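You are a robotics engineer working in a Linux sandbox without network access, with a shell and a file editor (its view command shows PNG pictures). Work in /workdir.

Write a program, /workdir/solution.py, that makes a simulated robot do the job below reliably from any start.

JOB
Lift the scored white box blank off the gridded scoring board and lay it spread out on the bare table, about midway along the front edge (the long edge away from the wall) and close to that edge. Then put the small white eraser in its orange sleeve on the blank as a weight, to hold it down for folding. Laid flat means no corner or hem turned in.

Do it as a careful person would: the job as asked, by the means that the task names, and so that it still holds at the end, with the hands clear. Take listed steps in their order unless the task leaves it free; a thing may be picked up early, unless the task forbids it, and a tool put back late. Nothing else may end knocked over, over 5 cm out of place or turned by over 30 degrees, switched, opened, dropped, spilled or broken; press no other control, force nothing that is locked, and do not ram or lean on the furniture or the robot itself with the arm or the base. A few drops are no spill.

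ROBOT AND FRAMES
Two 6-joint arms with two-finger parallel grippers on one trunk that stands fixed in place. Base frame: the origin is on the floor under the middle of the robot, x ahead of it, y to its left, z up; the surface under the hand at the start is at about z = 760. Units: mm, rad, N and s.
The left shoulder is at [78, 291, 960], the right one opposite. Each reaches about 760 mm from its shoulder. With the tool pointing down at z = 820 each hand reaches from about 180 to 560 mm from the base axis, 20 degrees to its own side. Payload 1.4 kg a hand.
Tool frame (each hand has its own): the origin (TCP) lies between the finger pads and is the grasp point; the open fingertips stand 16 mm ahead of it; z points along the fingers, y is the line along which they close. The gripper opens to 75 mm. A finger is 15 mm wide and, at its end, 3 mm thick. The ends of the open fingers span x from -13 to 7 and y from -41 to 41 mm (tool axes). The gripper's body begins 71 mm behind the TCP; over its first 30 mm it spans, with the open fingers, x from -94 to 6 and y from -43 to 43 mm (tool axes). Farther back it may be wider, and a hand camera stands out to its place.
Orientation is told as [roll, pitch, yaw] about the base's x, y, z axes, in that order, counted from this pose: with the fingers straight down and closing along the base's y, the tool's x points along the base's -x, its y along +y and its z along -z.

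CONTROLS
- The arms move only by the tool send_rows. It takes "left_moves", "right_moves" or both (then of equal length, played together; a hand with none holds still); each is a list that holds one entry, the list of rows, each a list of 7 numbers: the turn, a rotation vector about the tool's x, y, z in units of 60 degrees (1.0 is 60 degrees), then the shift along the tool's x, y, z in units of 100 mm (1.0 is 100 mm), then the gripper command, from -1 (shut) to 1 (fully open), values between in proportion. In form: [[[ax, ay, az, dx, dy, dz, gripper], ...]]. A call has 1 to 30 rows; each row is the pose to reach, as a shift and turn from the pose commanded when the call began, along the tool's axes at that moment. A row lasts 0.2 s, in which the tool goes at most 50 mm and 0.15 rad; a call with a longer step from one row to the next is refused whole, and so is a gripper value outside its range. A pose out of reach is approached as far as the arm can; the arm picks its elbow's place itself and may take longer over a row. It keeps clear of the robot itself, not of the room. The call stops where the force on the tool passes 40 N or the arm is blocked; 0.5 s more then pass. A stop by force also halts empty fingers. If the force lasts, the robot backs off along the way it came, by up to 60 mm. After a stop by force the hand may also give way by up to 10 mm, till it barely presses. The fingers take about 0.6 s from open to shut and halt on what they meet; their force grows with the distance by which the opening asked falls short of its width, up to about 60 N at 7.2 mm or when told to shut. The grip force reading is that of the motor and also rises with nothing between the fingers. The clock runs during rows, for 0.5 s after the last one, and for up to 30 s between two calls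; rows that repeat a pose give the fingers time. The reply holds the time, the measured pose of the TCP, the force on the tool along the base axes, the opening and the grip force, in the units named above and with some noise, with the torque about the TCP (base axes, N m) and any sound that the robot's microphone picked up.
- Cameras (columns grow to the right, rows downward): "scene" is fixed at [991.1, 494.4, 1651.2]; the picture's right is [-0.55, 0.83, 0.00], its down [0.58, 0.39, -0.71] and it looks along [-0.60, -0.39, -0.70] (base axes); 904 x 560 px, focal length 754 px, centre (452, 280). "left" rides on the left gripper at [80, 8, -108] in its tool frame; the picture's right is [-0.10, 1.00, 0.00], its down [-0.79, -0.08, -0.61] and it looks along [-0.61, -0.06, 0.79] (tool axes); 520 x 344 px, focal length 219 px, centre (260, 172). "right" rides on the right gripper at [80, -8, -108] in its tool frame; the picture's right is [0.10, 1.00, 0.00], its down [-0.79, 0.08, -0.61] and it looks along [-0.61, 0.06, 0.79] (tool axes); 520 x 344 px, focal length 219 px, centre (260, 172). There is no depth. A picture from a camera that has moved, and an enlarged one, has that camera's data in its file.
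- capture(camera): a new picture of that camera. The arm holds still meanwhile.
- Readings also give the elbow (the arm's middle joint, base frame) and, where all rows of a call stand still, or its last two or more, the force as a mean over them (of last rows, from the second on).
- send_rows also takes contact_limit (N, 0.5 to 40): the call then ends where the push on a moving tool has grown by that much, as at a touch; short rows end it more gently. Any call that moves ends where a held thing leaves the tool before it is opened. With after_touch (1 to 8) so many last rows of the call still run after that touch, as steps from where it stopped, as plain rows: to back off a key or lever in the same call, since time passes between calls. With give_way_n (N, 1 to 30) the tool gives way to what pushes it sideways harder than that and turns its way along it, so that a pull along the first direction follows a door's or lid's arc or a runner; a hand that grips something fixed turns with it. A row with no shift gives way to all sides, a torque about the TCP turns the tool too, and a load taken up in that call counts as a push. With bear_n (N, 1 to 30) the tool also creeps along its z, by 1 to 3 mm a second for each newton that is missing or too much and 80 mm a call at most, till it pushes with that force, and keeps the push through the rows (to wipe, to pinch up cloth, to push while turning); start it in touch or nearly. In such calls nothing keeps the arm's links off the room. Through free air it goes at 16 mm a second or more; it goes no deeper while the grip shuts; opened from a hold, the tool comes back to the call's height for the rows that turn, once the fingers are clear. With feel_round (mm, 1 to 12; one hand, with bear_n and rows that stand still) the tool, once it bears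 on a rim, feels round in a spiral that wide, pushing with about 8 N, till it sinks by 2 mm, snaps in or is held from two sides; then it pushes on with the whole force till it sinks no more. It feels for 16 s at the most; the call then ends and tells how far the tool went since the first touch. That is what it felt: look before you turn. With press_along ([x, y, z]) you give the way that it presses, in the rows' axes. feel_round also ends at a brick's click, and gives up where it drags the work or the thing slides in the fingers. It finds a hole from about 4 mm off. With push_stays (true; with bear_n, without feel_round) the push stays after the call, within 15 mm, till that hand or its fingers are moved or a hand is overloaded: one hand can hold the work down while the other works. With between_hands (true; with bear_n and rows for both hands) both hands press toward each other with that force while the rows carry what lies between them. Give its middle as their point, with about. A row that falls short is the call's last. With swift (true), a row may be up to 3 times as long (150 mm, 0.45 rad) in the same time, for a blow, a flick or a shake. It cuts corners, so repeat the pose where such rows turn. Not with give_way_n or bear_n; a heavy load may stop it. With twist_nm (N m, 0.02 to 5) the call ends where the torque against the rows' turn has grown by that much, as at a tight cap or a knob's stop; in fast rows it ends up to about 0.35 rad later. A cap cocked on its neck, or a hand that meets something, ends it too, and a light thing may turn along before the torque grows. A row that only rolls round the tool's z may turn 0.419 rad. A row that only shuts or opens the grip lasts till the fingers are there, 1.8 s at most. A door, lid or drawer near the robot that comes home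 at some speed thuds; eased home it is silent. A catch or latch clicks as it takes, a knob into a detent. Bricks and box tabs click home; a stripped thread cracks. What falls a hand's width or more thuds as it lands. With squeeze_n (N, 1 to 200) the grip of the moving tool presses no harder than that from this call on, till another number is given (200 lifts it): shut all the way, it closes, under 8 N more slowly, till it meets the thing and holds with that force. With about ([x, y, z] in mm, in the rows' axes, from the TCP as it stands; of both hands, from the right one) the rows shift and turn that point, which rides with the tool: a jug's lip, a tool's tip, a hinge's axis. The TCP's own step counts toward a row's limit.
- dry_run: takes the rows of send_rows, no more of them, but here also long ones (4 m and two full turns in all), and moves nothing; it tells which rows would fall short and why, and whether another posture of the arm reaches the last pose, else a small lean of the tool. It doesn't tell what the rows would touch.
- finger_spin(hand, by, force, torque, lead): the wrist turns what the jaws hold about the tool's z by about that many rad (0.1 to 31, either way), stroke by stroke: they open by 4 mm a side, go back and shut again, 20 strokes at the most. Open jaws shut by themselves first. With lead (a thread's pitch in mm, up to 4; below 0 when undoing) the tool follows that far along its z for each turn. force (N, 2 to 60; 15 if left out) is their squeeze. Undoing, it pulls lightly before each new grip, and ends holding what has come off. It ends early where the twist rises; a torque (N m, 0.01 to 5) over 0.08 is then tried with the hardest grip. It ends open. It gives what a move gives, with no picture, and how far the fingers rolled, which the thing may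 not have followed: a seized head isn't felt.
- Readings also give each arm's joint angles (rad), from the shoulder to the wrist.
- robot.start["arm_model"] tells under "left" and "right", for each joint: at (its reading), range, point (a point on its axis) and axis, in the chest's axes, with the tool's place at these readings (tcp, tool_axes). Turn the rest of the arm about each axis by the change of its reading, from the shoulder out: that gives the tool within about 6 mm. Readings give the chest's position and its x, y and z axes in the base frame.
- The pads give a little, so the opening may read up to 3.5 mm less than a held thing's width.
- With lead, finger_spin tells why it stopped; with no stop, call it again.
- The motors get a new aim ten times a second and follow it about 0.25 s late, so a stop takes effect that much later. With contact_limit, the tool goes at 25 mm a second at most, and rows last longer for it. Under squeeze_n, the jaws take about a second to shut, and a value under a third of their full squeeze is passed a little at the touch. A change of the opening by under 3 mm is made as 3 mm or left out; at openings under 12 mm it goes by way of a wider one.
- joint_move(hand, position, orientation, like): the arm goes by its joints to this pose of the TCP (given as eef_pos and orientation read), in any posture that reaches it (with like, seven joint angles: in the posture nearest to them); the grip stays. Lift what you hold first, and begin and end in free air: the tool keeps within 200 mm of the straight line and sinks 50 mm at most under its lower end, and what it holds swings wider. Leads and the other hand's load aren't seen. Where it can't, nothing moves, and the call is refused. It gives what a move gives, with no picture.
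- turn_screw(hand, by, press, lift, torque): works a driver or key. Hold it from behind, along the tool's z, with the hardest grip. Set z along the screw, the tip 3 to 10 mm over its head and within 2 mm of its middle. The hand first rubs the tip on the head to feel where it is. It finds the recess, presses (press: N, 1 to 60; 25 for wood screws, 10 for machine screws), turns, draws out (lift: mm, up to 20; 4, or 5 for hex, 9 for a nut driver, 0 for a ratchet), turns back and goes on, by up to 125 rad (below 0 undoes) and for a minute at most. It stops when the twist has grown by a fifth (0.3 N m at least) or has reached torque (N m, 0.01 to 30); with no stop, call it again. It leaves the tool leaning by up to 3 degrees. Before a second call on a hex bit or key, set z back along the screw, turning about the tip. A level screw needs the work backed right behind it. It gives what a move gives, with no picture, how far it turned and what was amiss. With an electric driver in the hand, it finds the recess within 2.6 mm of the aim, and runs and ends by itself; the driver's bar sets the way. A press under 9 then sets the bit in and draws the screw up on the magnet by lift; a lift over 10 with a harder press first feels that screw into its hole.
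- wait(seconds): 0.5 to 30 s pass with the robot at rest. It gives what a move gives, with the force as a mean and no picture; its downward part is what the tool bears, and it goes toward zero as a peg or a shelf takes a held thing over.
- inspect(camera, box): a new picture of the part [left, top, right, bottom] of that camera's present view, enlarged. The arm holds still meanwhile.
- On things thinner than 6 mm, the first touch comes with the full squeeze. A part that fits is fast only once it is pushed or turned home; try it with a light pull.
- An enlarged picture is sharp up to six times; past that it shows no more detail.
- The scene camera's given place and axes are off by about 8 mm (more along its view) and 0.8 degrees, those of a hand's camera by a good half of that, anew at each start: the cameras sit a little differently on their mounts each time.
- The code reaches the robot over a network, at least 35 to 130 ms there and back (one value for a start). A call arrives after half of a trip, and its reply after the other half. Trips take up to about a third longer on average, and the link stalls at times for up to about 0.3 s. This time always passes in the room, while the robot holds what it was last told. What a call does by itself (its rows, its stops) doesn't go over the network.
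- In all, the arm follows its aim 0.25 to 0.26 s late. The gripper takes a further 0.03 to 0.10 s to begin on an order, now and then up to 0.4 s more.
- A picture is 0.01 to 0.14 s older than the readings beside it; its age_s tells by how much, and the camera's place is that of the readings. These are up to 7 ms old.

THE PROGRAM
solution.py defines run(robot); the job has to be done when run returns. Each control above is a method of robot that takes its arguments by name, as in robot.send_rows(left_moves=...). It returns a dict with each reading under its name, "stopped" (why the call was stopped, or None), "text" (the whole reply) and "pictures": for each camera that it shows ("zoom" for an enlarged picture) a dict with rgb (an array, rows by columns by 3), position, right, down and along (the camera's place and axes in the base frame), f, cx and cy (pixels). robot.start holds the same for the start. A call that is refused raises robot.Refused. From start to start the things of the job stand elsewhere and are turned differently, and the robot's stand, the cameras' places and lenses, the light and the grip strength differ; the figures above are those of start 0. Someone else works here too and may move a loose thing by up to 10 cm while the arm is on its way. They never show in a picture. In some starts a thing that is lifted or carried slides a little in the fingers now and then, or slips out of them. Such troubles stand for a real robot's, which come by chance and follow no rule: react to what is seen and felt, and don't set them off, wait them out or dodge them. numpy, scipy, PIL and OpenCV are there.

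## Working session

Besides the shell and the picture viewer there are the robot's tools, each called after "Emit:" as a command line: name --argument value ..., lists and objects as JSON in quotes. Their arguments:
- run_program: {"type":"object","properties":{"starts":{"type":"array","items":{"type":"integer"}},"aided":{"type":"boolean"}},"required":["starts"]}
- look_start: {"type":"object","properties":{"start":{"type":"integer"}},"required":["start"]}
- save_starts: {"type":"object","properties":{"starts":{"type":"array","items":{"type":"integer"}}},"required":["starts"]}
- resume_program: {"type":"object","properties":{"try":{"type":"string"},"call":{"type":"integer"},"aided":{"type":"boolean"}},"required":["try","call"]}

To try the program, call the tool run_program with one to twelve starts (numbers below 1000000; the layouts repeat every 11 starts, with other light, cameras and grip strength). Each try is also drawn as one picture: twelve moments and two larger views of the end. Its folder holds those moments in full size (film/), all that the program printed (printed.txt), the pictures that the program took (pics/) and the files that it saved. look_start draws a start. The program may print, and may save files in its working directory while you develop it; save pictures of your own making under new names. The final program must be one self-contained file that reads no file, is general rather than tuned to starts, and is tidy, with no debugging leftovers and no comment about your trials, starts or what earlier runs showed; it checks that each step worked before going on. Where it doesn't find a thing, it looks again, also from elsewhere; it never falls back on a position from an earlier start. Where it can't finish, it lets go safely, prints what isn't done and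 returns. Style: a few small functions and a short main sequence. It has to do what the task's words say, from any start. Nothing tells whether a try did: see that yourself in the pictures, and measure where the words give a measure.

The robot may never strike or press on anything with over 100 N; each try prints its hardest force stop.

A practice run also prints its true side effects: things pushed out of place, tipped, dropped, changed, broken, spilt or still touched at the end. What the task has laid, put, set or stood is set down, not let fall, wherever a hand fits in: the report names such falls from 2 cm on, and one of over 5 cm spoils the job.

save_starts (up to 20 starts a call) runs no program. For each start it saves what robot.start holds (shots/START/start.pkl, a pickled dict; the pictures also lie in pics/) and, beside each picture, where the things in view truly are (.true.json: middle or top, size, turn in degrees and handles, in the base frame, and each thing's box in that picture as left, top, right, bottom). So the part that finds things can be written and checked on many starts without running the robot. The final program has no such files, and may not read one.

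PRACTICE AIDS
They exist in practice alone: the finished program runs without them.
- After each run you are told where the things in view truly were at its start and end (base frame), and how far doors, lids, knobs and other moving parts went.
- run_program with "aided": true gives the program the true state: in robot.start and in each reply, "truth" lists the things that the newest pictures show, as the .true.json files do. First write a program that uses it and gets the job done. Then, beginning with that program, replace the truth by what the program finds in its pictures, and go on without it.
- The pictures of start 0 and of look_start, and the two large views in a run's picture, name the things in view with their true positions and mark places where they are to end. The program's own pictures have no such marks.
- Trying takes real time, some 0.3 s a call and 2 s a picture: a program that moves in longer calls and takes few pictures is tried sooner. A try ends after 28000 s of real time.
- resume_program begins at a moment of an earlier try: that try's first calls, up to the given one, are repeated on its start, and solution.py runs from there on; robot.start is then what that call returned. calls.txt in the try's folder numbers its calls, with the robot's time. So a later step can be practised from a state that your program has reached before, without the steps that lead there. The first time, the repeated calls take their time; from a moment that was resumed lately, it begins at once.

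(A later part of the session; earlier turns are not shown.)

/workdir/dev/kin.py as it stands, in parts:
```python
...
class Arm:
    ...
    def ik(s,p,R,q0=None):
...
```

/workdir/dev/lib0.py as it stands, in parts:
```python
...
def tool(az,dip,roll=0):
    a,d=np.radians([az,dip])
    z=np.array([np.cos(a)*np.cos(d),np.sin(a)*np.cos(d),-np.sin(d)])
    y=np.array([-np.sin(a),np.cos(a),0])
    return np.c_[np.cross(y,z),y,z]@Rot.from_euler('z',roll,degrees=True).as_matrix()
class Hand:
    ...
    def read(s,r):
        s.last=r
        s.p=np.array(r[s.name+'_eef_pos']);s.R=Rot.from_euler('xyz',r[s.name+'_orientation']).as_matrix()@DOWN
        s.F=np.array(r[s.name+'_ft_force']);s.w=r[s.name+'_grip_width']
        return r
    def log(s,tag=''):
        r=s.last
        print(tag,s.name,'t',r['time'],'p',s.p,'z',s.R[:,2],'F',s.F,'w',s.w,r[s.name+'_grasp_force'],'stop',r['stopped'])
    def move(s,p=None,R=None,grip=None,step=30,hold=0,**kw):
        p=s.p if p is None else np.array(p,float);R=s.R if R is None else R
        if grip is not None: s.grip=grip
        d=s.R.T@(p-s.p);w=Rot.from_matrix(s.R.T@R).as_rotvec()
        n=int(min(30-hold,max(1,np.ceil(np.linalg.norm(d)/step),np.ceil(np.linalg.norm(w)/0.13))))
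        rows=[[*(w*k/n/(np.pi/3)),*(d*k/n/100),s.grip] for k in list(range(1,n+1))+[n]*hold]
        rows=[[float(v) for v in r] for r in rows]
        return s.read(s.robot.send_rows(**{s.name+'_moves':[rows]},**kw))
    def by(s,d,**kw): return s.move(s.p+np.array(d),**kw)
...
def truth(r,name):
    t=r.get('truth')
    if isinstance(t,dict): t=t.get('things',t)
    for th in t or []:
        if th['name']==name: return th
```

View /workdir/runs/002_start0/film.png

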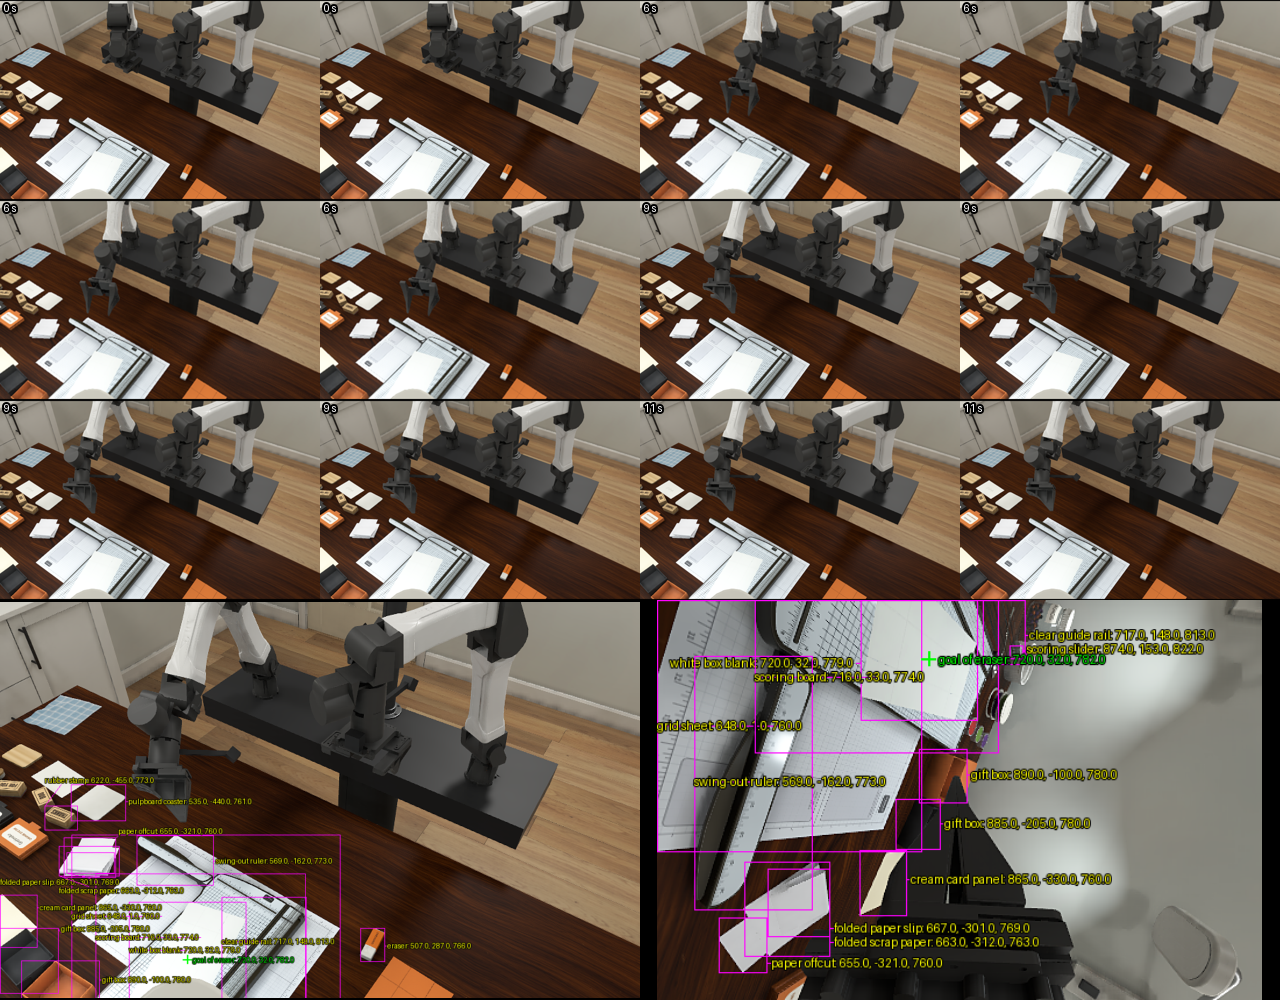

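```bash
cd /workdir/dev; cat > mont.py <<'E'
import sys
from PIL import Image, ImageDraw
# mont.py out cols width files...
out,cols,w=sys.argv[1],int(sys.argv[2]),int(sys.argv[3]);fs=sys.argv[4:]
ims=[Image.open(f).convert('RGB') for f in fs]
ims=[im.resize((w,int(im.height*w/im.width)),Image.LANCZOS) for im in ims]
h=max(i.height for i in ims)
W=Image.new('RGB',(cols*w,h*((len(ims)+cols-1)//cols)))
for j,im in enumerate(ims):
    ImageDraw.Draw(im).text((3,3),'/'.join(fs[j].split('/')[-3:]),fill=(255,0,255))
    W.paste(im,((j%cols)*w,(j//cols)*h))
W.save(out)
E
cd ../runs/002_start0/pics; python3 /workdir/dev/mont.py /tmp/m0.png 2 900 001_zoom.png 003_right.png 009_right.png 010_zoom.png 014_right.png 017_zoom.png; cat 010_zoom.json; python3 -c "
from PIL import Image;print(Image.open('010_zoom.png').size)"
```

```text
{"position": [449.8, -120.3, 900.4], "right": [-0.4487, 0.8887, -0.0952], "down": [-0.3611, -0.0828, 0.9289], "along": [0.8175, 0.4511, 0.3581], "f": 438.8, "cx": 260.0, "cy": 344.0, "age_s": 0.024}(520, 344)
```

View /tmp/m0.png

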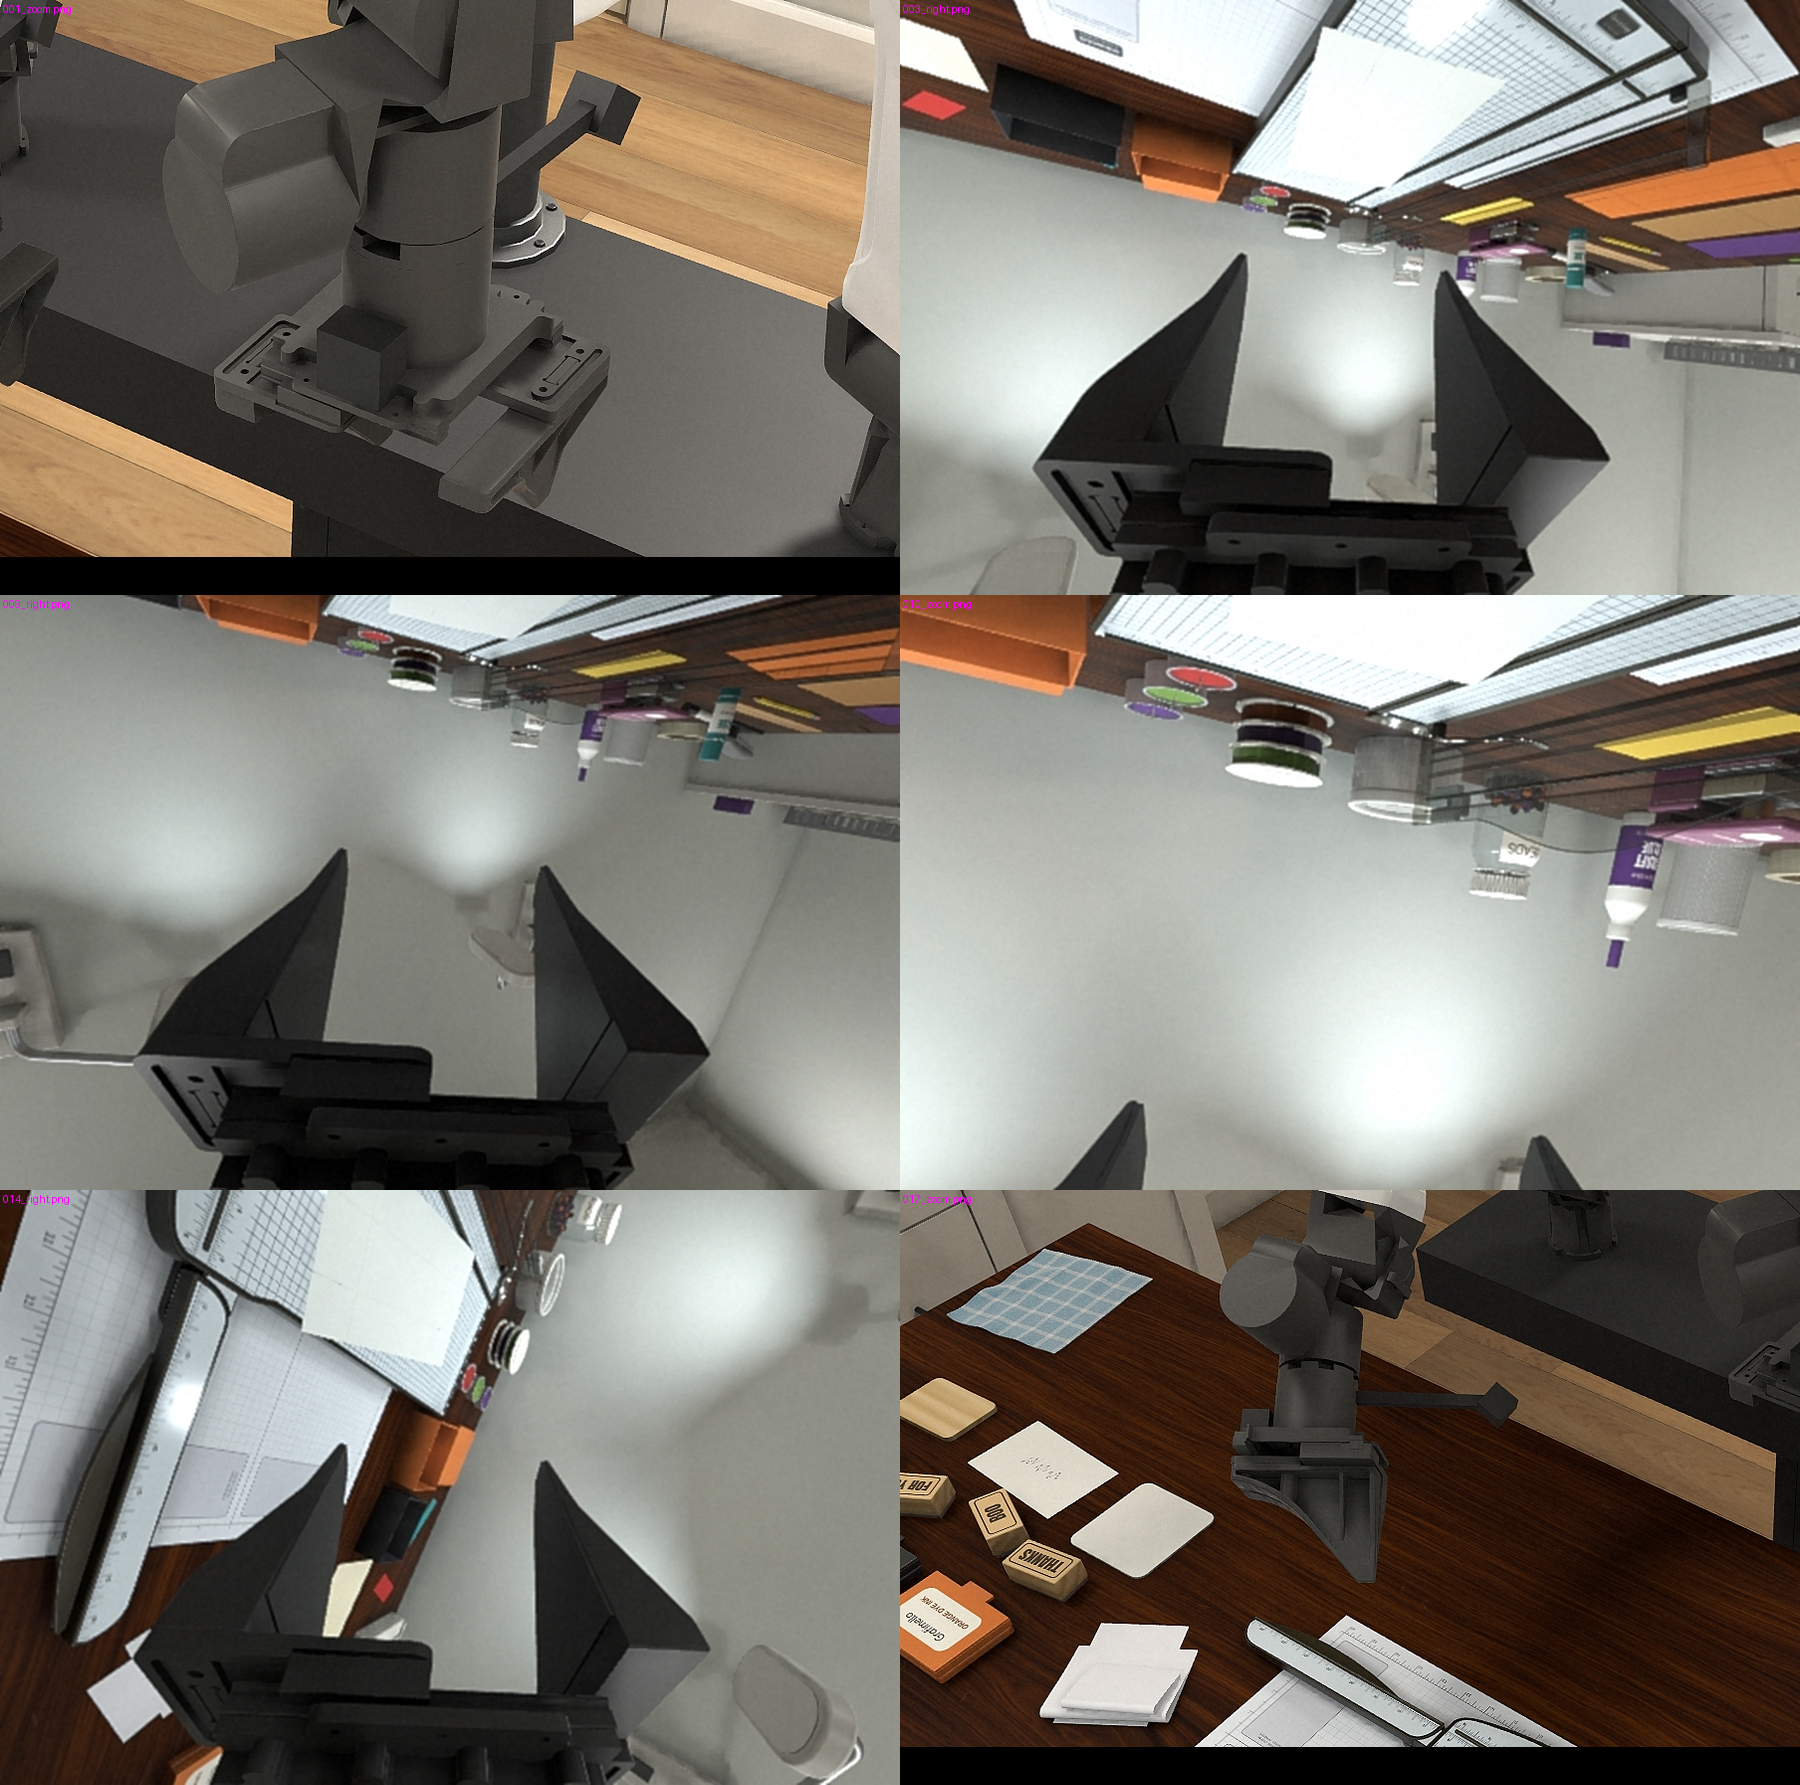

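```bash
cd /workdir/dev; python3 -c "
from kin import *
np.set_printoptions(precision=2,suppress=True,linewidth=150)
s=pickle.load(open('../shots/0/start.pkl','rb'))
R=Arm(s,'right');L=Arm(s,'left')
for p in [(630,0,790),(630,50,790),(660,20,790)]:
  for az in (25,35,45):
   for dip in (30,40,50):
    for roll in (90,-90):
        q,e=R.ik(np.array(p),tool(az,dip,roll))
        print(p,az,dip,roll,round(e,1),q)
print(tool(45,30,90))
print()
for p in [(280,-100,775),(400,-100,775),(400,-50,775)]:
  for az in (60,75,90,105,120):
    for roll in (90,):
        q,e=R.ik(np.array(p),tool(az,30,roll))
        print(p,az,roll,round(e,1),q)
"
cat >> lib0.py <<'E'
def settle(H,p,R=None,n=3,**kw):
    R=H.R if R is None else R
    for k in range(n):
        H.move(p,R,**kw)
        if np.linalg.norm(H.p-p)<1.5: break
def show(robot,tag=''):
    r=robot.capture(camera='scene')
    b=truth(r,'white box blank');bo=truth(r,'scoring board')
    print('   TRUTH',tag,b and (b['own_corners'],b['top_z'],b['lies_open']),bo and (bo['centre'],bo['yaw']))
    return r
E
cat > e2.py <<'E'
def run(robot):
    R=Hand(robot,'right');L=Hand(robot,'left')
    c=np.array(truth(robot.start,'white box blank')['own_corners'])
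    u=(c[2]-c[1])/216;v=(c[0]-c[1])/120
    P=c[1]+25*u+60*v
    T=tool(35,35,90)
    R.move([500,-80,950],T,grip=-0.9);R.log()
    settle(R,P-16*T[:,2]+[0,0,60],T);R.log()
    robot.capture(camera='right')
    settle(R,P-16*T[:,2]+[0,0,25],T);R.log()
    robot.capture(camera='right')
    r=R.by([0,0,-45],step=2,contact_limit=5);R.log('touch');print(r['text'])
    robot.capture(camera='right')
    show(robot)
    robot.inspect(camera='scene',box=[150,330,450,560])
    down=[float(x) for x in R.R.T@[0,0,-1]]
    r=R.by([0,-45,0],step=4,bear_n=3,press_along=down);R.log('drag');print(r['text'])
    robot.capture(camera='right')
    show(robot)
    R.by([0,0,40]);R.log()
    show(robot)
    robot.capture(camera='right')
E
cat lib0.py e2.py > ../solution.py
```

```text
(630, 0, 790) 25 30 90 0.0 [ 0.41  1.08  0.    1.49 -0.48  1.55  1.56]
(630, 0, 790) 25 30 -90 0.0 [ 0.59  1.1   0.    1.46 -0.45  1.7  -1.5 ]
(630, 0, 790) 25 40 90 0.0 [ 0.41  1.07  0.    1.34 -0.14  1.55  1.55]
(630, 0, 790) 25 40 -90 0.0 [ 0.58  1.09  0.    1.3  -0.12  1.68 -1.48]
(630, 0, 790) 25 50 90 0.0 [0.41 1.12 0.   1.1  0.22 1.56 1.55]
(630, 0, 790) 25 50 -90 0.0 [ 0.58  1.15  0.    1.05  0.25  1.66 -1.46]
(630, 0, 790) 35 30 90 0.0 [ 0.36  1.11  0.    1.42 -0.42  1.36  1.44]
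(630, 0, 790) 35 30 -90 0.0 [ 0.54  1.07  0.    1.51 -0.49  1.51 -1.61]
(630, 0, 790) 35 40 90 0.0 [ 0.37  1.11  0.    1.26 -0.08  1.39  1.41]
(630, 0, 790) 35 40 -90 0.0 [ 0.54  1.06  0.    1.37 -0.15  1.52 -1.62]
(630, 0, 790) 35 50 90 0.0 [0.38 1.17 0.   1.   0.29 1.42 1.39]
(630, 0, 790) 35 50 -90 0.0 [ 0.54  1.11  0.    1.13  0.21  1.53 -1.62]
(630, 0, 790) 45 30 90 0.0 [ 0.32  1.16  0.    1.29 -0.31  1.17  1.33]
(630, 0, 790) 45 30 -90 0.0 [ 0.48  1.06  0.    1.53 -0.48  1.31 -1.73]
(630, 0, 790) 45 40 90 0.0 [0.34 1.17 0.   1.12 0.03 1.23 1.27]
(630, 0, 790) 45 40 -90 0.0 [ 0.49  1.05  0.    1.39 -0.14  1.35 -1.76]
(630, 0, 790) 45 50 90 0.0 [0.35 1.26 0.   0.81 0.42 1.3  1.23]
(630, 0, 790) 45 50 -90 0.0 [ 0.5   1.09  0.    1.16  0.21  1.39 -1.79]
(630, 50, 790) 25 30 90 0.0 [ 0.5   1.15  0.    1.34 -0.39  1.62  1.6 ]
(630, 50, 790) 25 30 -90 0.0 [ 0.66  1.19  0.    1.24 -0.33  1.77 -1.46]
(630, 50, 790) 25 40 90 0.0 [ 0.5   1.15  0.    1.17 -0.05  1.62  1.61]
(630, 50, 790) 25 40 -90 0.0 [ 0.66  1.21  0.    1.05  0.02  1.74 -1.43]
(630, 50, 790) 25 50 90 0.0 [0.49 1.24 0.   0.87 0.34 1.61 1.62]
(630, 50, 790) 25 50 -90 0.0 [ 0.65  1.33  0.    0.68  0.45  1.71 -1.41]
(630, 50, 790) 35 30 90 0.0 [ 0.45  1.18  0.    1.27 -0.35  1.43  1.49]
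(630, 50, 790) 35 30 -90 0.0 [ 0.62  1.16  0.    1.32 -0.39  1.58 -1.57]
(630, 50, 790) 35 40 90 0.0 [ 0.46  1.19  0.    1.09 -0.    1.45  1.47]
(630, 50, 790) 35 40 -90 0.0 [ 0.62  1.16  0.    1.15 -0.04  1.58 -1.57]
(630, 50, 790) 35 50 90 0.0 [0.46 1.3  0.   0.75 0.41 1.48 1.46]
(630, 50, 790) 35 50 -90 0.0 [ 0.62  1.25  0.    0.84  0.35  1.58 -1.57]
(630, 50, 790) 45 30 90 0.0 [ 0.41  1.23  0.    1.15 -0.25  1.25  1.38]
(630, 50, 790) 45 30 -90 0.0 [ 0.57  1.14  0.    1.36 -0.39  1.38 -1.68]
(630, 50, 790) 45 40 90 0.0 [0.42 1.26 0.   0.94 0.1  1.29 1.33]
(630, 50, 790) 45 40 -90 0.0 [ 0.58  1.14  0.    1.19 -0.05  1.41 -1.71]
(630, 50, 790) 45 50 90 0.0 [0.43 1.44 0.   0.45 0.59 1.35 1.3 ]
(630, 50, 790) 45 50 -90 0.0 [ 0.58  1.22  0.    0.9   0.33  1.44 -1.73]
(660, 20, 790) 25 30 90 0.0 [ 0.42  1.2   0.    1.24 -0.34  1.56  1.56]
(660, 20, 790) 25 30 -90 0.0 [ 0.59  1.22  0.    1.19 -0.3   1.7  -1.5 ]
(660, 20, 790) 25 40 90 0.0 [0.42 1.21 0.   1.04 0.01 1.56 1.56]
(660, 20, 790) 25 40 -90 0.0 [ 0.58  1.24  0.    0.98  0.05  1.68 -1.48]
(660, 20, 790) 25 50 90 0.0 [0.42 1.34 0.   0.66 0.44 1.56 1.56]
(660, 20, 790) 25 50 -90 0.0 [ 0.58  1.4   0.    0.54  0.51  1.66 -1.46]
(660, 20, 790) 35 30 90 0.0 [ 0.38  1.24  0.    1.14 -0.27  1.37  1.45]
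(660, 20, 790) 35 30 -90 0.0 [ 0.54  1.19  0.    1.26 -0.35  1.51 -1.61]
(660, 20, 790) 35 40 90 0.0 [0.38 1.27 0.   0.93 0.09 1.4  1.42]
(660, 20, 790) 35 40 -90 0.0 [ 0.54  1.2   0.    1.07  0.    1.52 -1.62]
(660, 20, 790) 35 50 90 0.0 [0.39 1.48 0.   0.37 0.61 1.43 1.4 ]
(660, 20, 790) 35 50 -90 0.0 [ 0.54  1.31  0.    0.71  0.42  1.53 -1.62]
(660, 20, 790) 45 30 90 0.0 [ 0.34  1.31  0.    0.98 -0.15  1.19  1.34]
(660, 20, 790) 45 30 -90 0.0 [ 0.49  1.17  0.    1.28 -0.34  1.32 -1.72]
(660, 20, 790) 45 40 90 0.0 [0.35 1.37 0.   0.71 0.24 1.24 1.28]
(660, 20, 790) 45 40 -90 0.0 [ 0.5   1.18  0.    1.1   0.01  1.35 -1.76]
(660, 20, 790) 45 50 90 9.6 [0.37 1.55 0.   0.24 0.66 1.32 1.26]
(660, 20, 790) 45 50 -90 0.0 [ 0.51  1.28  0.    0.76  0.41  1.39 -1.78]
[[-0.71  0.35  0.61]
 [ 0.71  0.35  0.61]
 [-0.    0.87 -0.5 ]]

(280, -100, 775) 60 90 0.0 [ 0.28  0.79  0.    2.88 -1.42  0.92  1.12]
(280, -100, 775) 75 90 0.0 [ 0.22  0.66  0.    2.71 -0.9   0.69  0.8 ]
(280, -100, 775) 90 90 0.0 [ 0.21  0.64  0.    2.47 -0.32  0.56  0.4 ]
(280, -100, 775) 105 90 0.0 [ 0.24  0.73  0.    2.18  0.28  0.52 -0.05]
(280, -100, 775) 120 90 0.0 [ 0.29  0.87  0.    1.87  0.78  0.57 -0.45]
(400, -100, 775) 60 90 0.0 [ 0.17  0.75  0.    2.41 -0.85  0.84  1.03]
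(400, -100, 775) 75 90 0.0 [ 0.14  0.77  0.    2.19 -0.42  0.65  0.71]
(400, -100, 775) 90 90 0.0 [0.14 0.86 0.   1.89 0.15 0.54 0.28]
(400, -100, 775) 105 90 0.0 [ 0.17  1.03  0.    1.49  0.78  0.53 -0.18]
(400, -100, 775) 120 90 0.0 [ 0.21  1.26  0.    1.03  1.34  0.6  -0.57]
(400, -50, 775) 60 90 0.0 [ 0.33  0.78  0.    2.37 -0.92  0.96  1.16]
(400, -50, 775) 75 90 0.0 [ 0.28  0.8   0.    2.17 -0.56  0.74  0.88]
(400, -50, 775) 90 90 0.0 [ 0.27  0.87  0.    1.9  -0.05  0.58  0.5 ]
(400, -50, 775) 105 90 0.0 [0.28 1.02 0.   1.51 0.57 0.52 0.04]
(400, -50, 775) 120 90 0.0 [ 0.32  1.27  0.    1.    1.22  0.56 -0.4 ]
```

Emit:
run_program --starts '[0]' --aided true

```text
start 0: the program ran to its end; ended at 14 s after 18 calls; force stops 0; side effects: none; picture: runs/003_start0/film.png
truly, at the start (base frame, mm): white box blank middle [720.0, 32.0, 779.0], its own corners [[600.0, 64.0, 779.0], [630.0, -52.0, 779.0], [839.0, 0.0, 779.0], [810.0, 117.0, 779.0]], 100% lying open; table front strip top [355.0, 0.0, 760.0], turned -90.0 degrees; eraser middle [507.0, 287.0, 766.0], turned 5.0 degrees; swing-out ruler middle [569.0, -162.0, 773.0], turned to 0.0 degrees (shut 88.0, open 0.0); grid sheet middle [648.0, 1.0, 760.0], its own corners [[508.0, 217.0, 760.0], [508.0, -215.0, 760.0], [788.0, -215.0, 760.0], [788.0, 217.0, 760.0]], 100% lying open; folded paper slip middle [667.0, -301.0, 769.0], its own corners [[624.0, -282.0, 762.0], [659.0, -348.0, 762.0], [661.0, -347.0, 763.0], [626.0, -281.0, 763.0]], 52% lying open; pulpboard coaster middle [535.0, -440.0, 761.0], turned -88.0 degrees
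truly, at the end (base frame, mm): white box blank middle [717.0, 24.0, 779.0], its own corners [[595.0, 43.0, 779.0], [637.0, -70.0, 779.0], [840.0, 5.0, 779.0], [798.0, 118.0, 779.0]], 100% lying open; table front strip top [355.0, 0.0, 760.0], turned -90.0 degrees; eraser middle [507.0, 287.0, 766.0], turned 5.0 degrees; grid sheet middle [648.0, 1.0, 760.0], its own corners [[508.0, 217.0, 760.0], [508.0, -215.0, 760.0], [788.0, -215.0, 760.0], [788.0, 217.0, 760.0]], 100% lying open; scoring board middle [716.0, 33.0, 774.0], turned -90.0 degrees; swing-out ruler middle [569.0, -162.0, 773.0], turned to 0.0 degrees (shut 88.0, open 0.0); clear guide rail middle [717.0, 148.0, 813.0], turned to 91.0 degrees (shut 0.0, open 92.0); folded paper slip middle [667.0, -301.0, 769.0], its own corners [[624.0, -282.0, 762.0], [659.0, -348.0, 762.0], [661.0, -347.0, 763.0], [626.0, -281.0, 763.0]], 52% lying open; gift box middle [890.0, -100.0, 780.0], turned -86.0 degrees; folded scrap paper middle [663.0, -312.0, 763.0], its own corners [[604.0, -289.0, 760.0], [656.0, -375.0, 760.0], [656.0, -374.0, 761.0], [605.0, -289.0, 761.0]], 51% lying open; paper offcut middle [655.0, -321.0, 760.0], its own corners [[591.0, -316.0, 760.0], [629.0, -380.0, 760.0], [719.0, -326.0, 760.0], [681.0, -262.0, 760.0]], 100% lying open; gift box middle [885.0, -205.0, 780.0], turned -95.0 degrees; scoring slider middle [874.0, 153.0, 822.0], slid to 0.0 (shut 0.0, open 305.0); scoring button middle [874.0, 161.0, 822.0], slid to -0.0 (shut 0.0, open 2.0); red tea light middle [940.0, 20.0, 768.0], turned -90.0 degrees; green tea light middle [995.0, 20.0, 768.0], turned -90.0 degrees
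truly, parts that move: swing-out ruler turns from 88 (shut) to 0 (open) degrees: 0 at the start, 0 to 0 on the way, 0 at the end; clear guide rail turns from 0 (shut) to 92 (open) degrees: 91 at the start, 91 to 91 on the way, 91 at the end; punch lever turns from 0 (shut) to 8 (open) degrees: -0 at the start, -0 to -0 on the way, -0 at the end; scoring slider slides from 0 (shut) to 305 (open) mm: 0 at the start, 0 to 0 on the way, 0 at the end; scoring button slides from 0 (shut) to 2 (open) mm: -0 at the start, -0 to -0 on the way, -0 at the end
.   0.8 -1.3] w 4.3 0.1 stop stopped in row 3 (right hand): the force on the tool changed by as much as was asked; the commanded pose now lies on the row's line, as far along as the tool got
time: 9.5
left_eef_pos: [295.0, 156.1, 1006.6]
left_orientation: [-0.007, -0.002, 0.002]
left_ft_force: [-1.0, -0.9, 0.1]
left_torque: [0.01, -0.01, -0.02]
left_grip_width: 75.1
left_grasp_force: 0.1
left_joint angles: [0.473, 0.161, 0.0, 1.546, 1.431, 1.564, 0.475]
left_elbow: [114.9, 272.1, 1221.0]
right_eef_pos: [626.6, 4.1, 807.7]
right_orientation: [0.949, 0.0, -0.962]
right_ft_force: [2.0, 0.8, -1.3]
right_torque: [0.0, -0.01, 0.02]
right_grip_width: 4.3
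right_grasp_force: 0.1
right_joint angles: [0.377, 1.054, 0.0, 1.356, -0.204, 1.382, 1.435]
right_elbow: [292.0, -208.1, 1089.9]
right joints allow a turn about the tool's z of: [0.524, -3.491]
chest position: [0.1, -0.0, 959.9]
chest axes: [[1.0, 0.0, 0.0], [0.0, 1.0, 0.0], [0.0, 0.0, 1.0]]
stopped in row 3 (right hand): the force on the tool changed by as much as was asked; the commanded pose now lies on the row's line, as far along as the tool got
   TRUTH  ([[600.0, 64.0, 779.0], [630.0, -52.0, 779.0], [839.0, 0.0, 779.0], [810.0, 117.0, 779.0]], 780.0, 1.0) ([716.0, 33.0, 774.0], -90.0)
drag right t 12.7 p [634.  -32.6 796.6] z [ 0.69  0.49 -0.54] F [-0.3  0.6  3. ] w 4.1 0.1 stop None
time: 12.7
left_eef_pos: [295.0, 156.1, 1006.6]
left_orientation: [-0.007, -0.002, 0.002]
left_ft_force: [0.4, -0.1, -0.3]
left_torque: [-0.01, 0.01, 0.02]
left_grip_width: 75.1
left_grasp_force: 0.0
left_joint angles: [0.473, 0.161, 0.0, 1.546, 1.431, 1.564, 0.475]
left_elbow: [114.9, 272.1, 1221.0]
right_eef_pos: [634.0, -32.6, 796.6]
right_orientation: [1.0, -0.004, -0.951]
right_ft_force: [-0.3, 0.6, 3.0]
right_torque: [0.0, 0.07, -0.05]
right_grip_width: 4.1
right_grasp_force: 0.1
right_joint angles: [0.3, 1.068, 0.0, 1.426, -0.328, 1.304, 1.391]
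right_elbow: [300.2, -225.8, 1087.1]
right joints allow a turn about the tool's z of: [0.524, -3.491]
chest position: [0.1, -0.0, 959.9]
chest axes: [[1.0, 0.0, 0.0], [0.0, 1.0, 0.0], [0.0, 0.0, 1.0]]
   TRUTH  ([[600.0, 46.0, 779.0], [641.0, -67.0, 779.0], [844.0, 7.0, 779.0], [802.0, 120.0, 779.0]], 780.0, 1.0) ([716.0, 33.0, 774.0], -90.0)
 right t 13.8 p [626.2 -36.6 803.5] z [ 0.65  0.48 -0.59] F [ 9.4  3.8 -4.1] w 4.3 0.1 stop None
   TRUTH  ([[595.0, 43.0, 779.0], [637.0, -70.0, 779.0], [840.0, 5.0, 779.0], [798.0, 118.0, 779.0]], 780.0, 1.0) ([716.0, 33.0, 774.0], -90.0)
```

```bash
cd /workdir/runs/003_start0; grep -E "^( right|touch|drag|   TRUTH)" printed.txt; ls pics; cd pics; python3 /workdir/dev/mont.py /tmp/m0.png 2 900 $(ls *right.png *zoom.png | grep -v 000_)
```

```text
 right t 2.9 p [499.4 -77.7 955.6] z [ 0.67  0.48 -0.57] F [0.  0.6 1.7] w 4.3 0.1 stop None
 right t 5.7 p [628.6   5.3 847. ] z [ 0.67  0.47 -0.58] F [-1.3 -1.7  1.2] w 4.3 0.0 stop None
 right t 8.2 p [627.8   4.3 811.2] z [ 0.67  0.47 -0.58] F [-2.2 -1.7  2.4] w 4.3 0.0 stop None
touch right t 9.5 p [626.6   4.1 807.7] z [ 0.67  0.46 -0.58] F [ 2.   0.8 -1.3] w 4.3 0.1 stop stopped in row 3 (right hand): the force on the tool changed by as much as was asked; the commanded pose now lies on the row's line, as far along as the tool got
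   TRUTH  ([[600.0, 64.0, 779.0], [630.0, -52.0, 779.0], [839.0, 0.0, 779.0], [810.0, 117.0, 779.0]], 780.0, 1.0) ([716.0, 33.0, 774.0], -90.0)
drag right t 12.7 p [634.  -32.6 796.6] z [ 0.69  0.49 -0.54] F [-0.3  0.6  3. ] w 4.1 0.1 stop None
   TRUTH  ([[600.0, 46.0, 779.0], [641.0, -67.0, 779.0], [844.0, 7.0, 779.0], [802.0, 120.0, 779.0]], 780.0, 1.0) ([716.0, 33.0, 774.0], -90.0)
 right t 13.8 p [626.2 -36.6 803.5] z [ 0.65  0.48 -0.59] F [ 9.4  3.8 -4.1] w 4.3 0.1 stop None
   TRUTH  ([[595.0, 43.0, 779.0], [637.0, -70.0, 779.0], [840.0, 5.0, 779.0], [798.0, 118.0, 779.0]], 780.0, 1.0) ([716.0, 33.0, 774.0], -90.0)
000_left.json
000_left.png
000_right.json
000_right.png
000_scene.json
000_scene.png
005_right.json
005_right.png
009_right.json
009_right.png
011_right.json
011_right.png
012_scene.json
012_scene.png
013_zoom.json
013_zoom.png
015_right.json
015_right.png
016_scene.json
016_scene.png
018_scene.json
018_scene.png
019_right.json
019_right.png
```

View /tmp/m0.png

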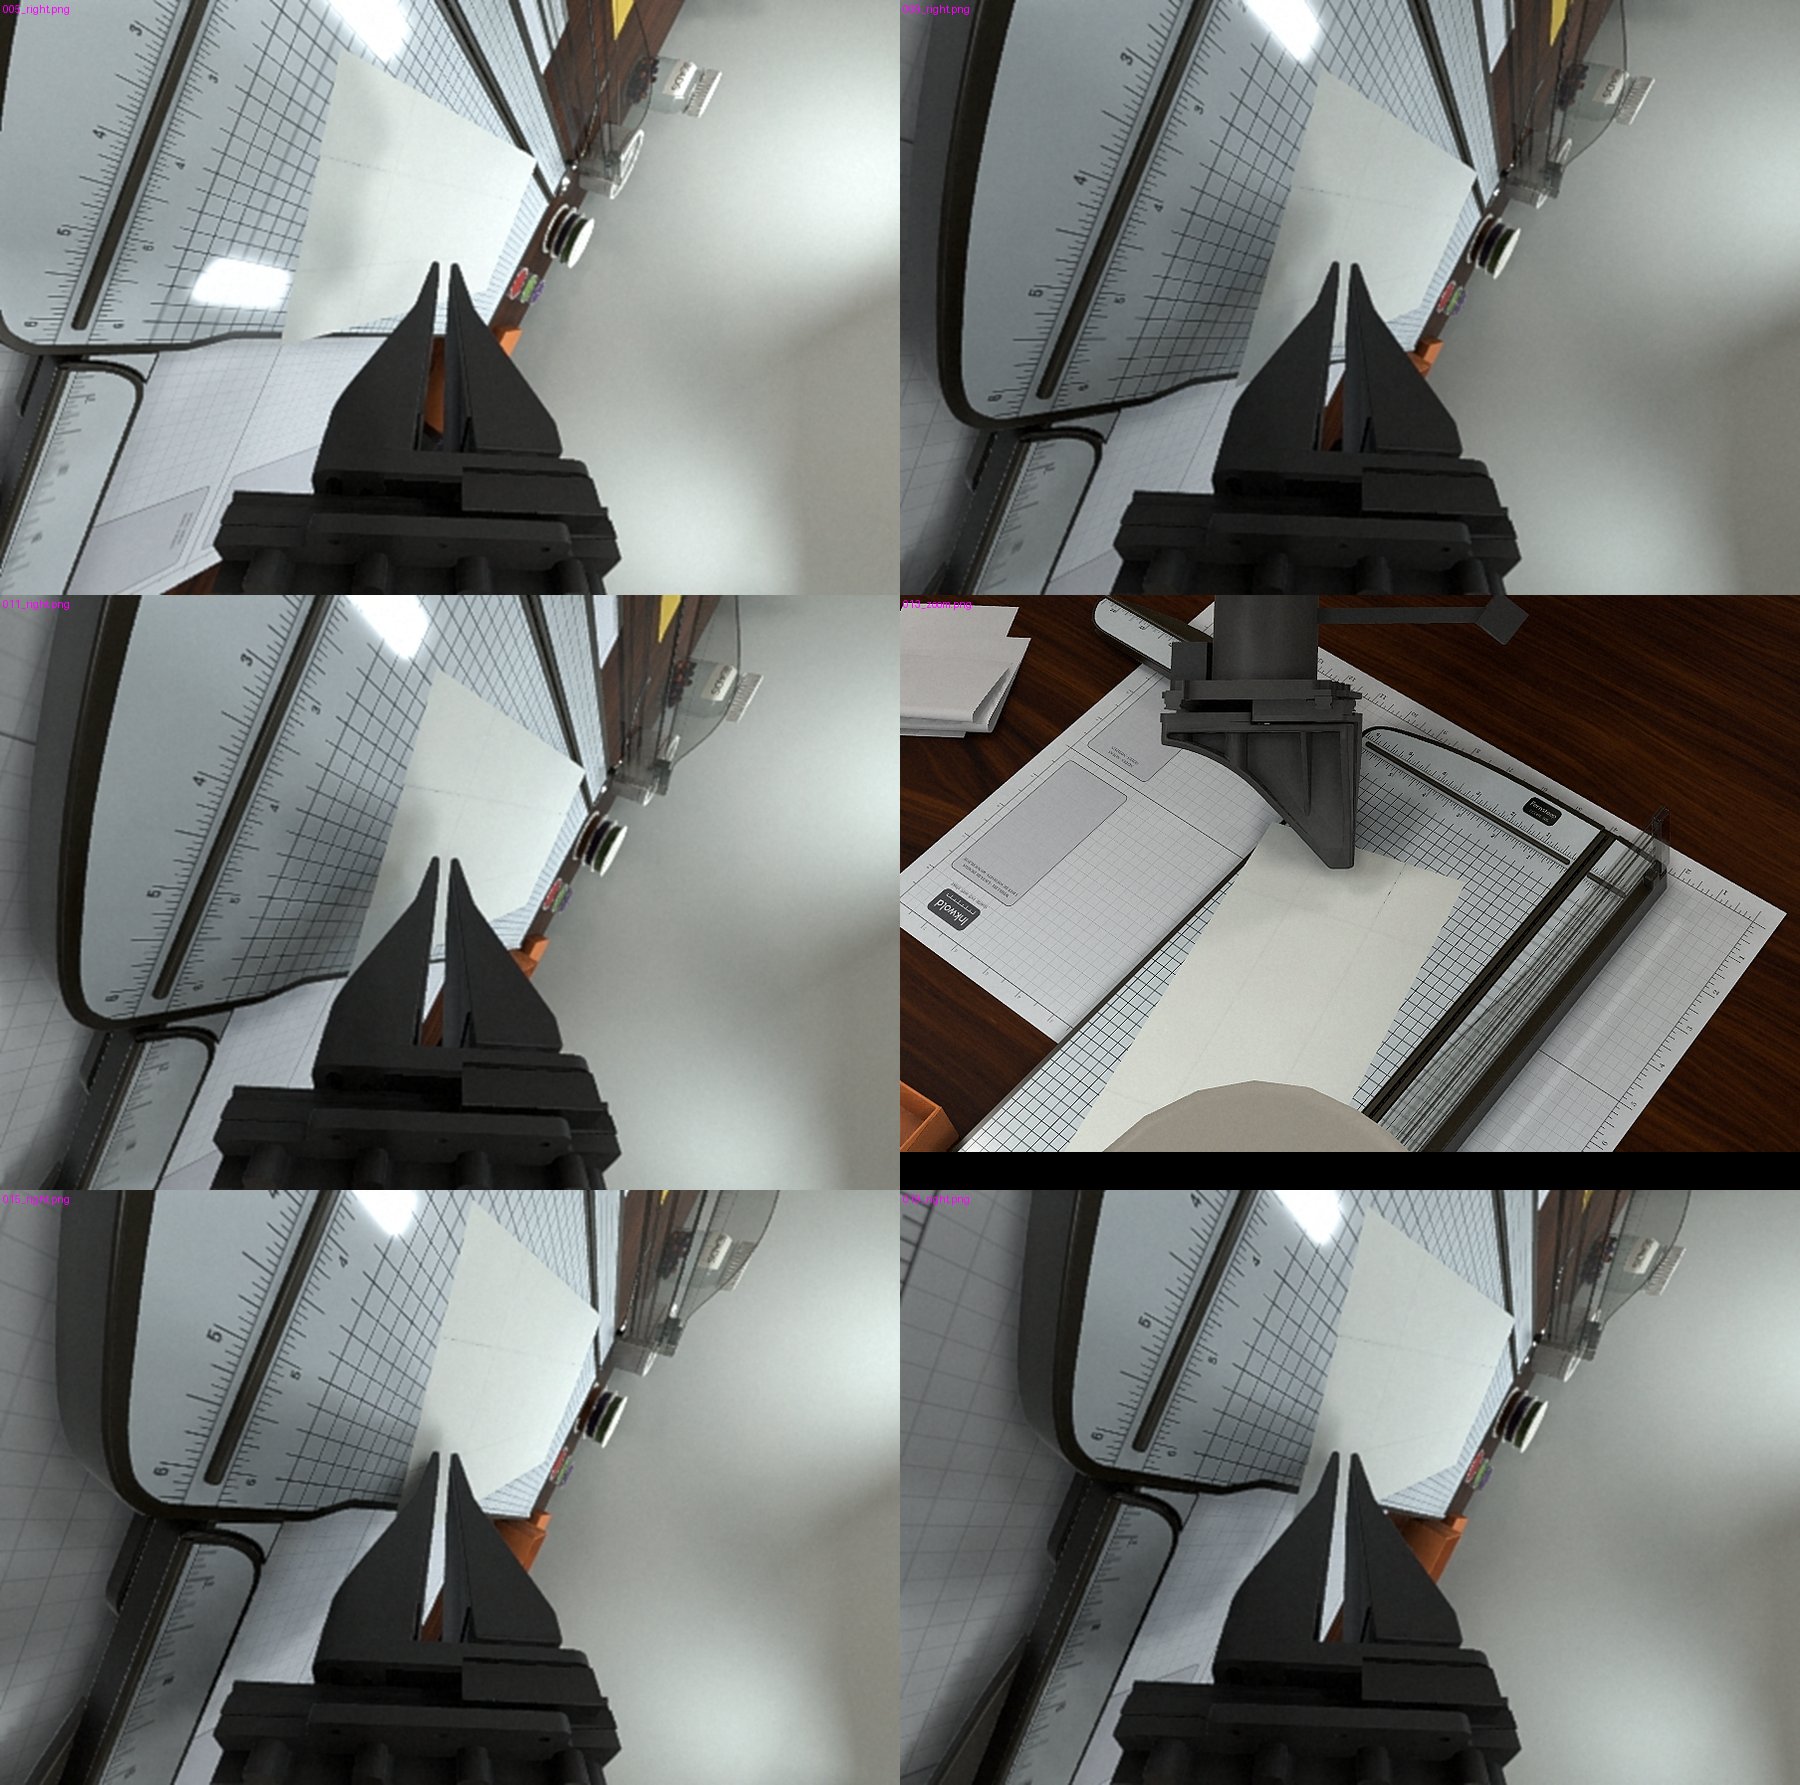

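```bash
cd /workdir/dev; cat > e3.py <<'E'
class Cmd(Hand):
    def __init__(s,robot,name):
        Hand.__init__(s,robot,name);s.cp=s.p.copy();s.cR=s.R.copy();s.data=[]
    def to(s,p=None,R=None,grip=None,step=30,hold=0,**kw):
        p=s.cp if p is None else np.array(p,float);R=s.cR if R is None else R
        if grip is not None: s.grip=grip
        d=s.cR.T@(p-s.cp);w=Rot.from_matrix(s.cR.T@R).as_rotvec()
        n=int(min(30-hold,max(1,np.ceil(np.linalg.norm(d)/step),np.ceil(np.linalg.norm(w)/0.13))))
        rows=[[*(w*k/n/(np.pi/3)),*(d*k/n/100),s.grip] for k in list(range(1,n+1))+[n]*hold]
        rows=[[float(v) for v in r] for r in rows]
        r=s.read(s.robot.send_rows(**{s.name+'_moves':[rows]},**kw))
        s.cp,s.cR=p,R
        s.data.append(dict(cp=p,cR=R,p=s.p,R=s.R,F=s.F,q=np.array(r[s.name+'_joint angles']),t=r['time'],stop=r['stopped']))
        return r
def run(robot):
    H=Cmd(robot,'right')
    T=tool(45,30,90)
    H.to([500,-80,950],T,grip=-0.9)
    H.to([600,-100,880])
    H.to(hold=4)
    for d,n in (((0,0,-5),6),((0,0,5),10),((0,0,-5),10),((5,5,0),8),((-5,-5,0),10),((-5,5,0),6),((5,-5,0),8)):
        for k in range(n): H.to(H.cp+d)
    robot.capture(camera='right')
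    H.to([660,-130,840])
    for k in range(22):
        H.to(H.cp+[0,0,-5])
        if k%3==0: robot.capture(camera='right')
    for k in range(14): H.to(H.cp+[0,0,5])
    pickle.dump(H.data,open('data.pkl','wb'))
E
cat lib0.py e3.py > ../solution.py
```

```text
(no output)
```

Emit:
run_program --starts '[0]'

```text
start 0: the program ran to its end; ended at 81 s after 107 calls; force stops 0; side effects: none; picture: runs/004_start0/film.png
truly, at the start (base frame, mm): white box blank middle [720.0, 32.0, 779.0], its own corners [[600.0, 64.0, 779.0], [630.0, -52.0, 779.0], [839.0, 0.0, 779.0], [810.0, 117.0, 779.0]], 100% lying open; table front strip top [355.0, 0.0, 760.0], turned -90.0 degrees; eraser middle [507.0, 287.0, 766.0], turned 5.0 degrees; swing-out ruler middle [569.0, -162.0, 773.0], turned to 0.0 degrees (shut 88.0, open 0.0); grid sheet middle [648.0, 1.0, 760.0], its own corners [[508.0, 217.0, 760.0], [508.0, -215.0, 760.0], [788.0, -215.0, 760.0], [788.0, 217.0, 760.0]], 100% lying open; folded paper slip middle [667.0, -301.0, 769.0], its own corners [[624.0, -282.0, 762.0], [659.0, -348.0, 762.0], [661.0, -347.0, 763.0], [626.0, -281.0, 763.0]], 52% lying open; pulpboard coaster middle [535.0, -440.0, 761.0], turned -88.0 degrees
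truly, at the end (base frame, mm): white box blank middle [720.0, 32.0, 779.0], its own corners [[600.0, 64.0, 779.0], [630.0, -53.0, 779.0], [839.0, 0.0, 779.0], [810.0, 117.0, 779.0]], 100% lying open; table front strip top [355.0, 0.0, 760.0], turned -90.0 degrees; eraser middle [507.0, 287.0, 766.0], turned 5.0 degrees; swing-out ruler middle [569.0, -162.0, 773.0], turned to 0.0 degrees (shut 88.0, open 0.0); grid sheet middle [652.0, 4.0, 760.0], its own corners [[506.0, 216.0, 760.0], [519.0, -216.0, 760.0], [799.0, -207.0, 760.0], [785.0, 225.0, 760.0]], 100% lying open; folded paper slip middle [667.0, -301.0, 769.0], its own corners [[624.0, -282.0, 762.0], [659.0, -348.0, 762.0], [661.0, -347.0, 763.0], [626.0, -281.0, 763.0]], 52% lying open; folded scrap paper middle [663.0, -312.0, 763.0], its own corners [[604.0, -289.0, 760.0], [656.0, -375.0, 760.0], [656.0, -374.0, 761.0], [605.0, -289.0, 761.0]], 51% lying open; scoring board middle [716.0, 33.0, 774.0], turned -90.0 degrees; paper offcut middle [655.0, -321.0, 760.0], its own corners [[591.0, -316.0, 760.0], [629.0, -380.0, 760.0], [719.0, -326.0, 760.0], [681.0, -262.0, 760.0]], 100% lying open; gift box middle [890.0, -100.0, 780.0], turned -86.0 degrees; gift box middle [885.0, -205.0, 780.0], turned -95.0 degrees; clear guide rail middle [717.0, 148.0, 813.0], turned to 91.0 degrees (shut 0.0, open 92.0); cream card panel middle [865.0, -330.0, 760.0], its own corners [[827.0, -265.0, 760.0], [818.0, -390.0, 760.0], [903.0, -395.0, 760.0], [912.0, -271.0, 760.0]], 100% lying open; red tea light middle [940.0, 20.0, 768.0], turned -90.0 degrees; rubber stamp middle [622.0, -455.0, 773.0], turned -81.0 degrees; pulpboard coaster middle [535.0, -440.0, 761.0], turned -88.0 degrees
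truly, parts that move: swing-out ruler turns from 88 (shut) to 0 (open) degrees: 0 at the start, 0 to 0 on the way, 0 at the end; clear guide rail turns from 0 (shut) to 92 (open) degrees: 91 at the start, 91 to 91 on the way, 91 at the end; orange ink pad lid turns from 0 (shut) to 150 (open) degrees: -0 at the start, -0 to -0 on the way, -0 at the end; scoring slider slides from 0 (shut) to 305 (open) mm: 0 at the start, 0 to 0 on the way, 0 at the end
```

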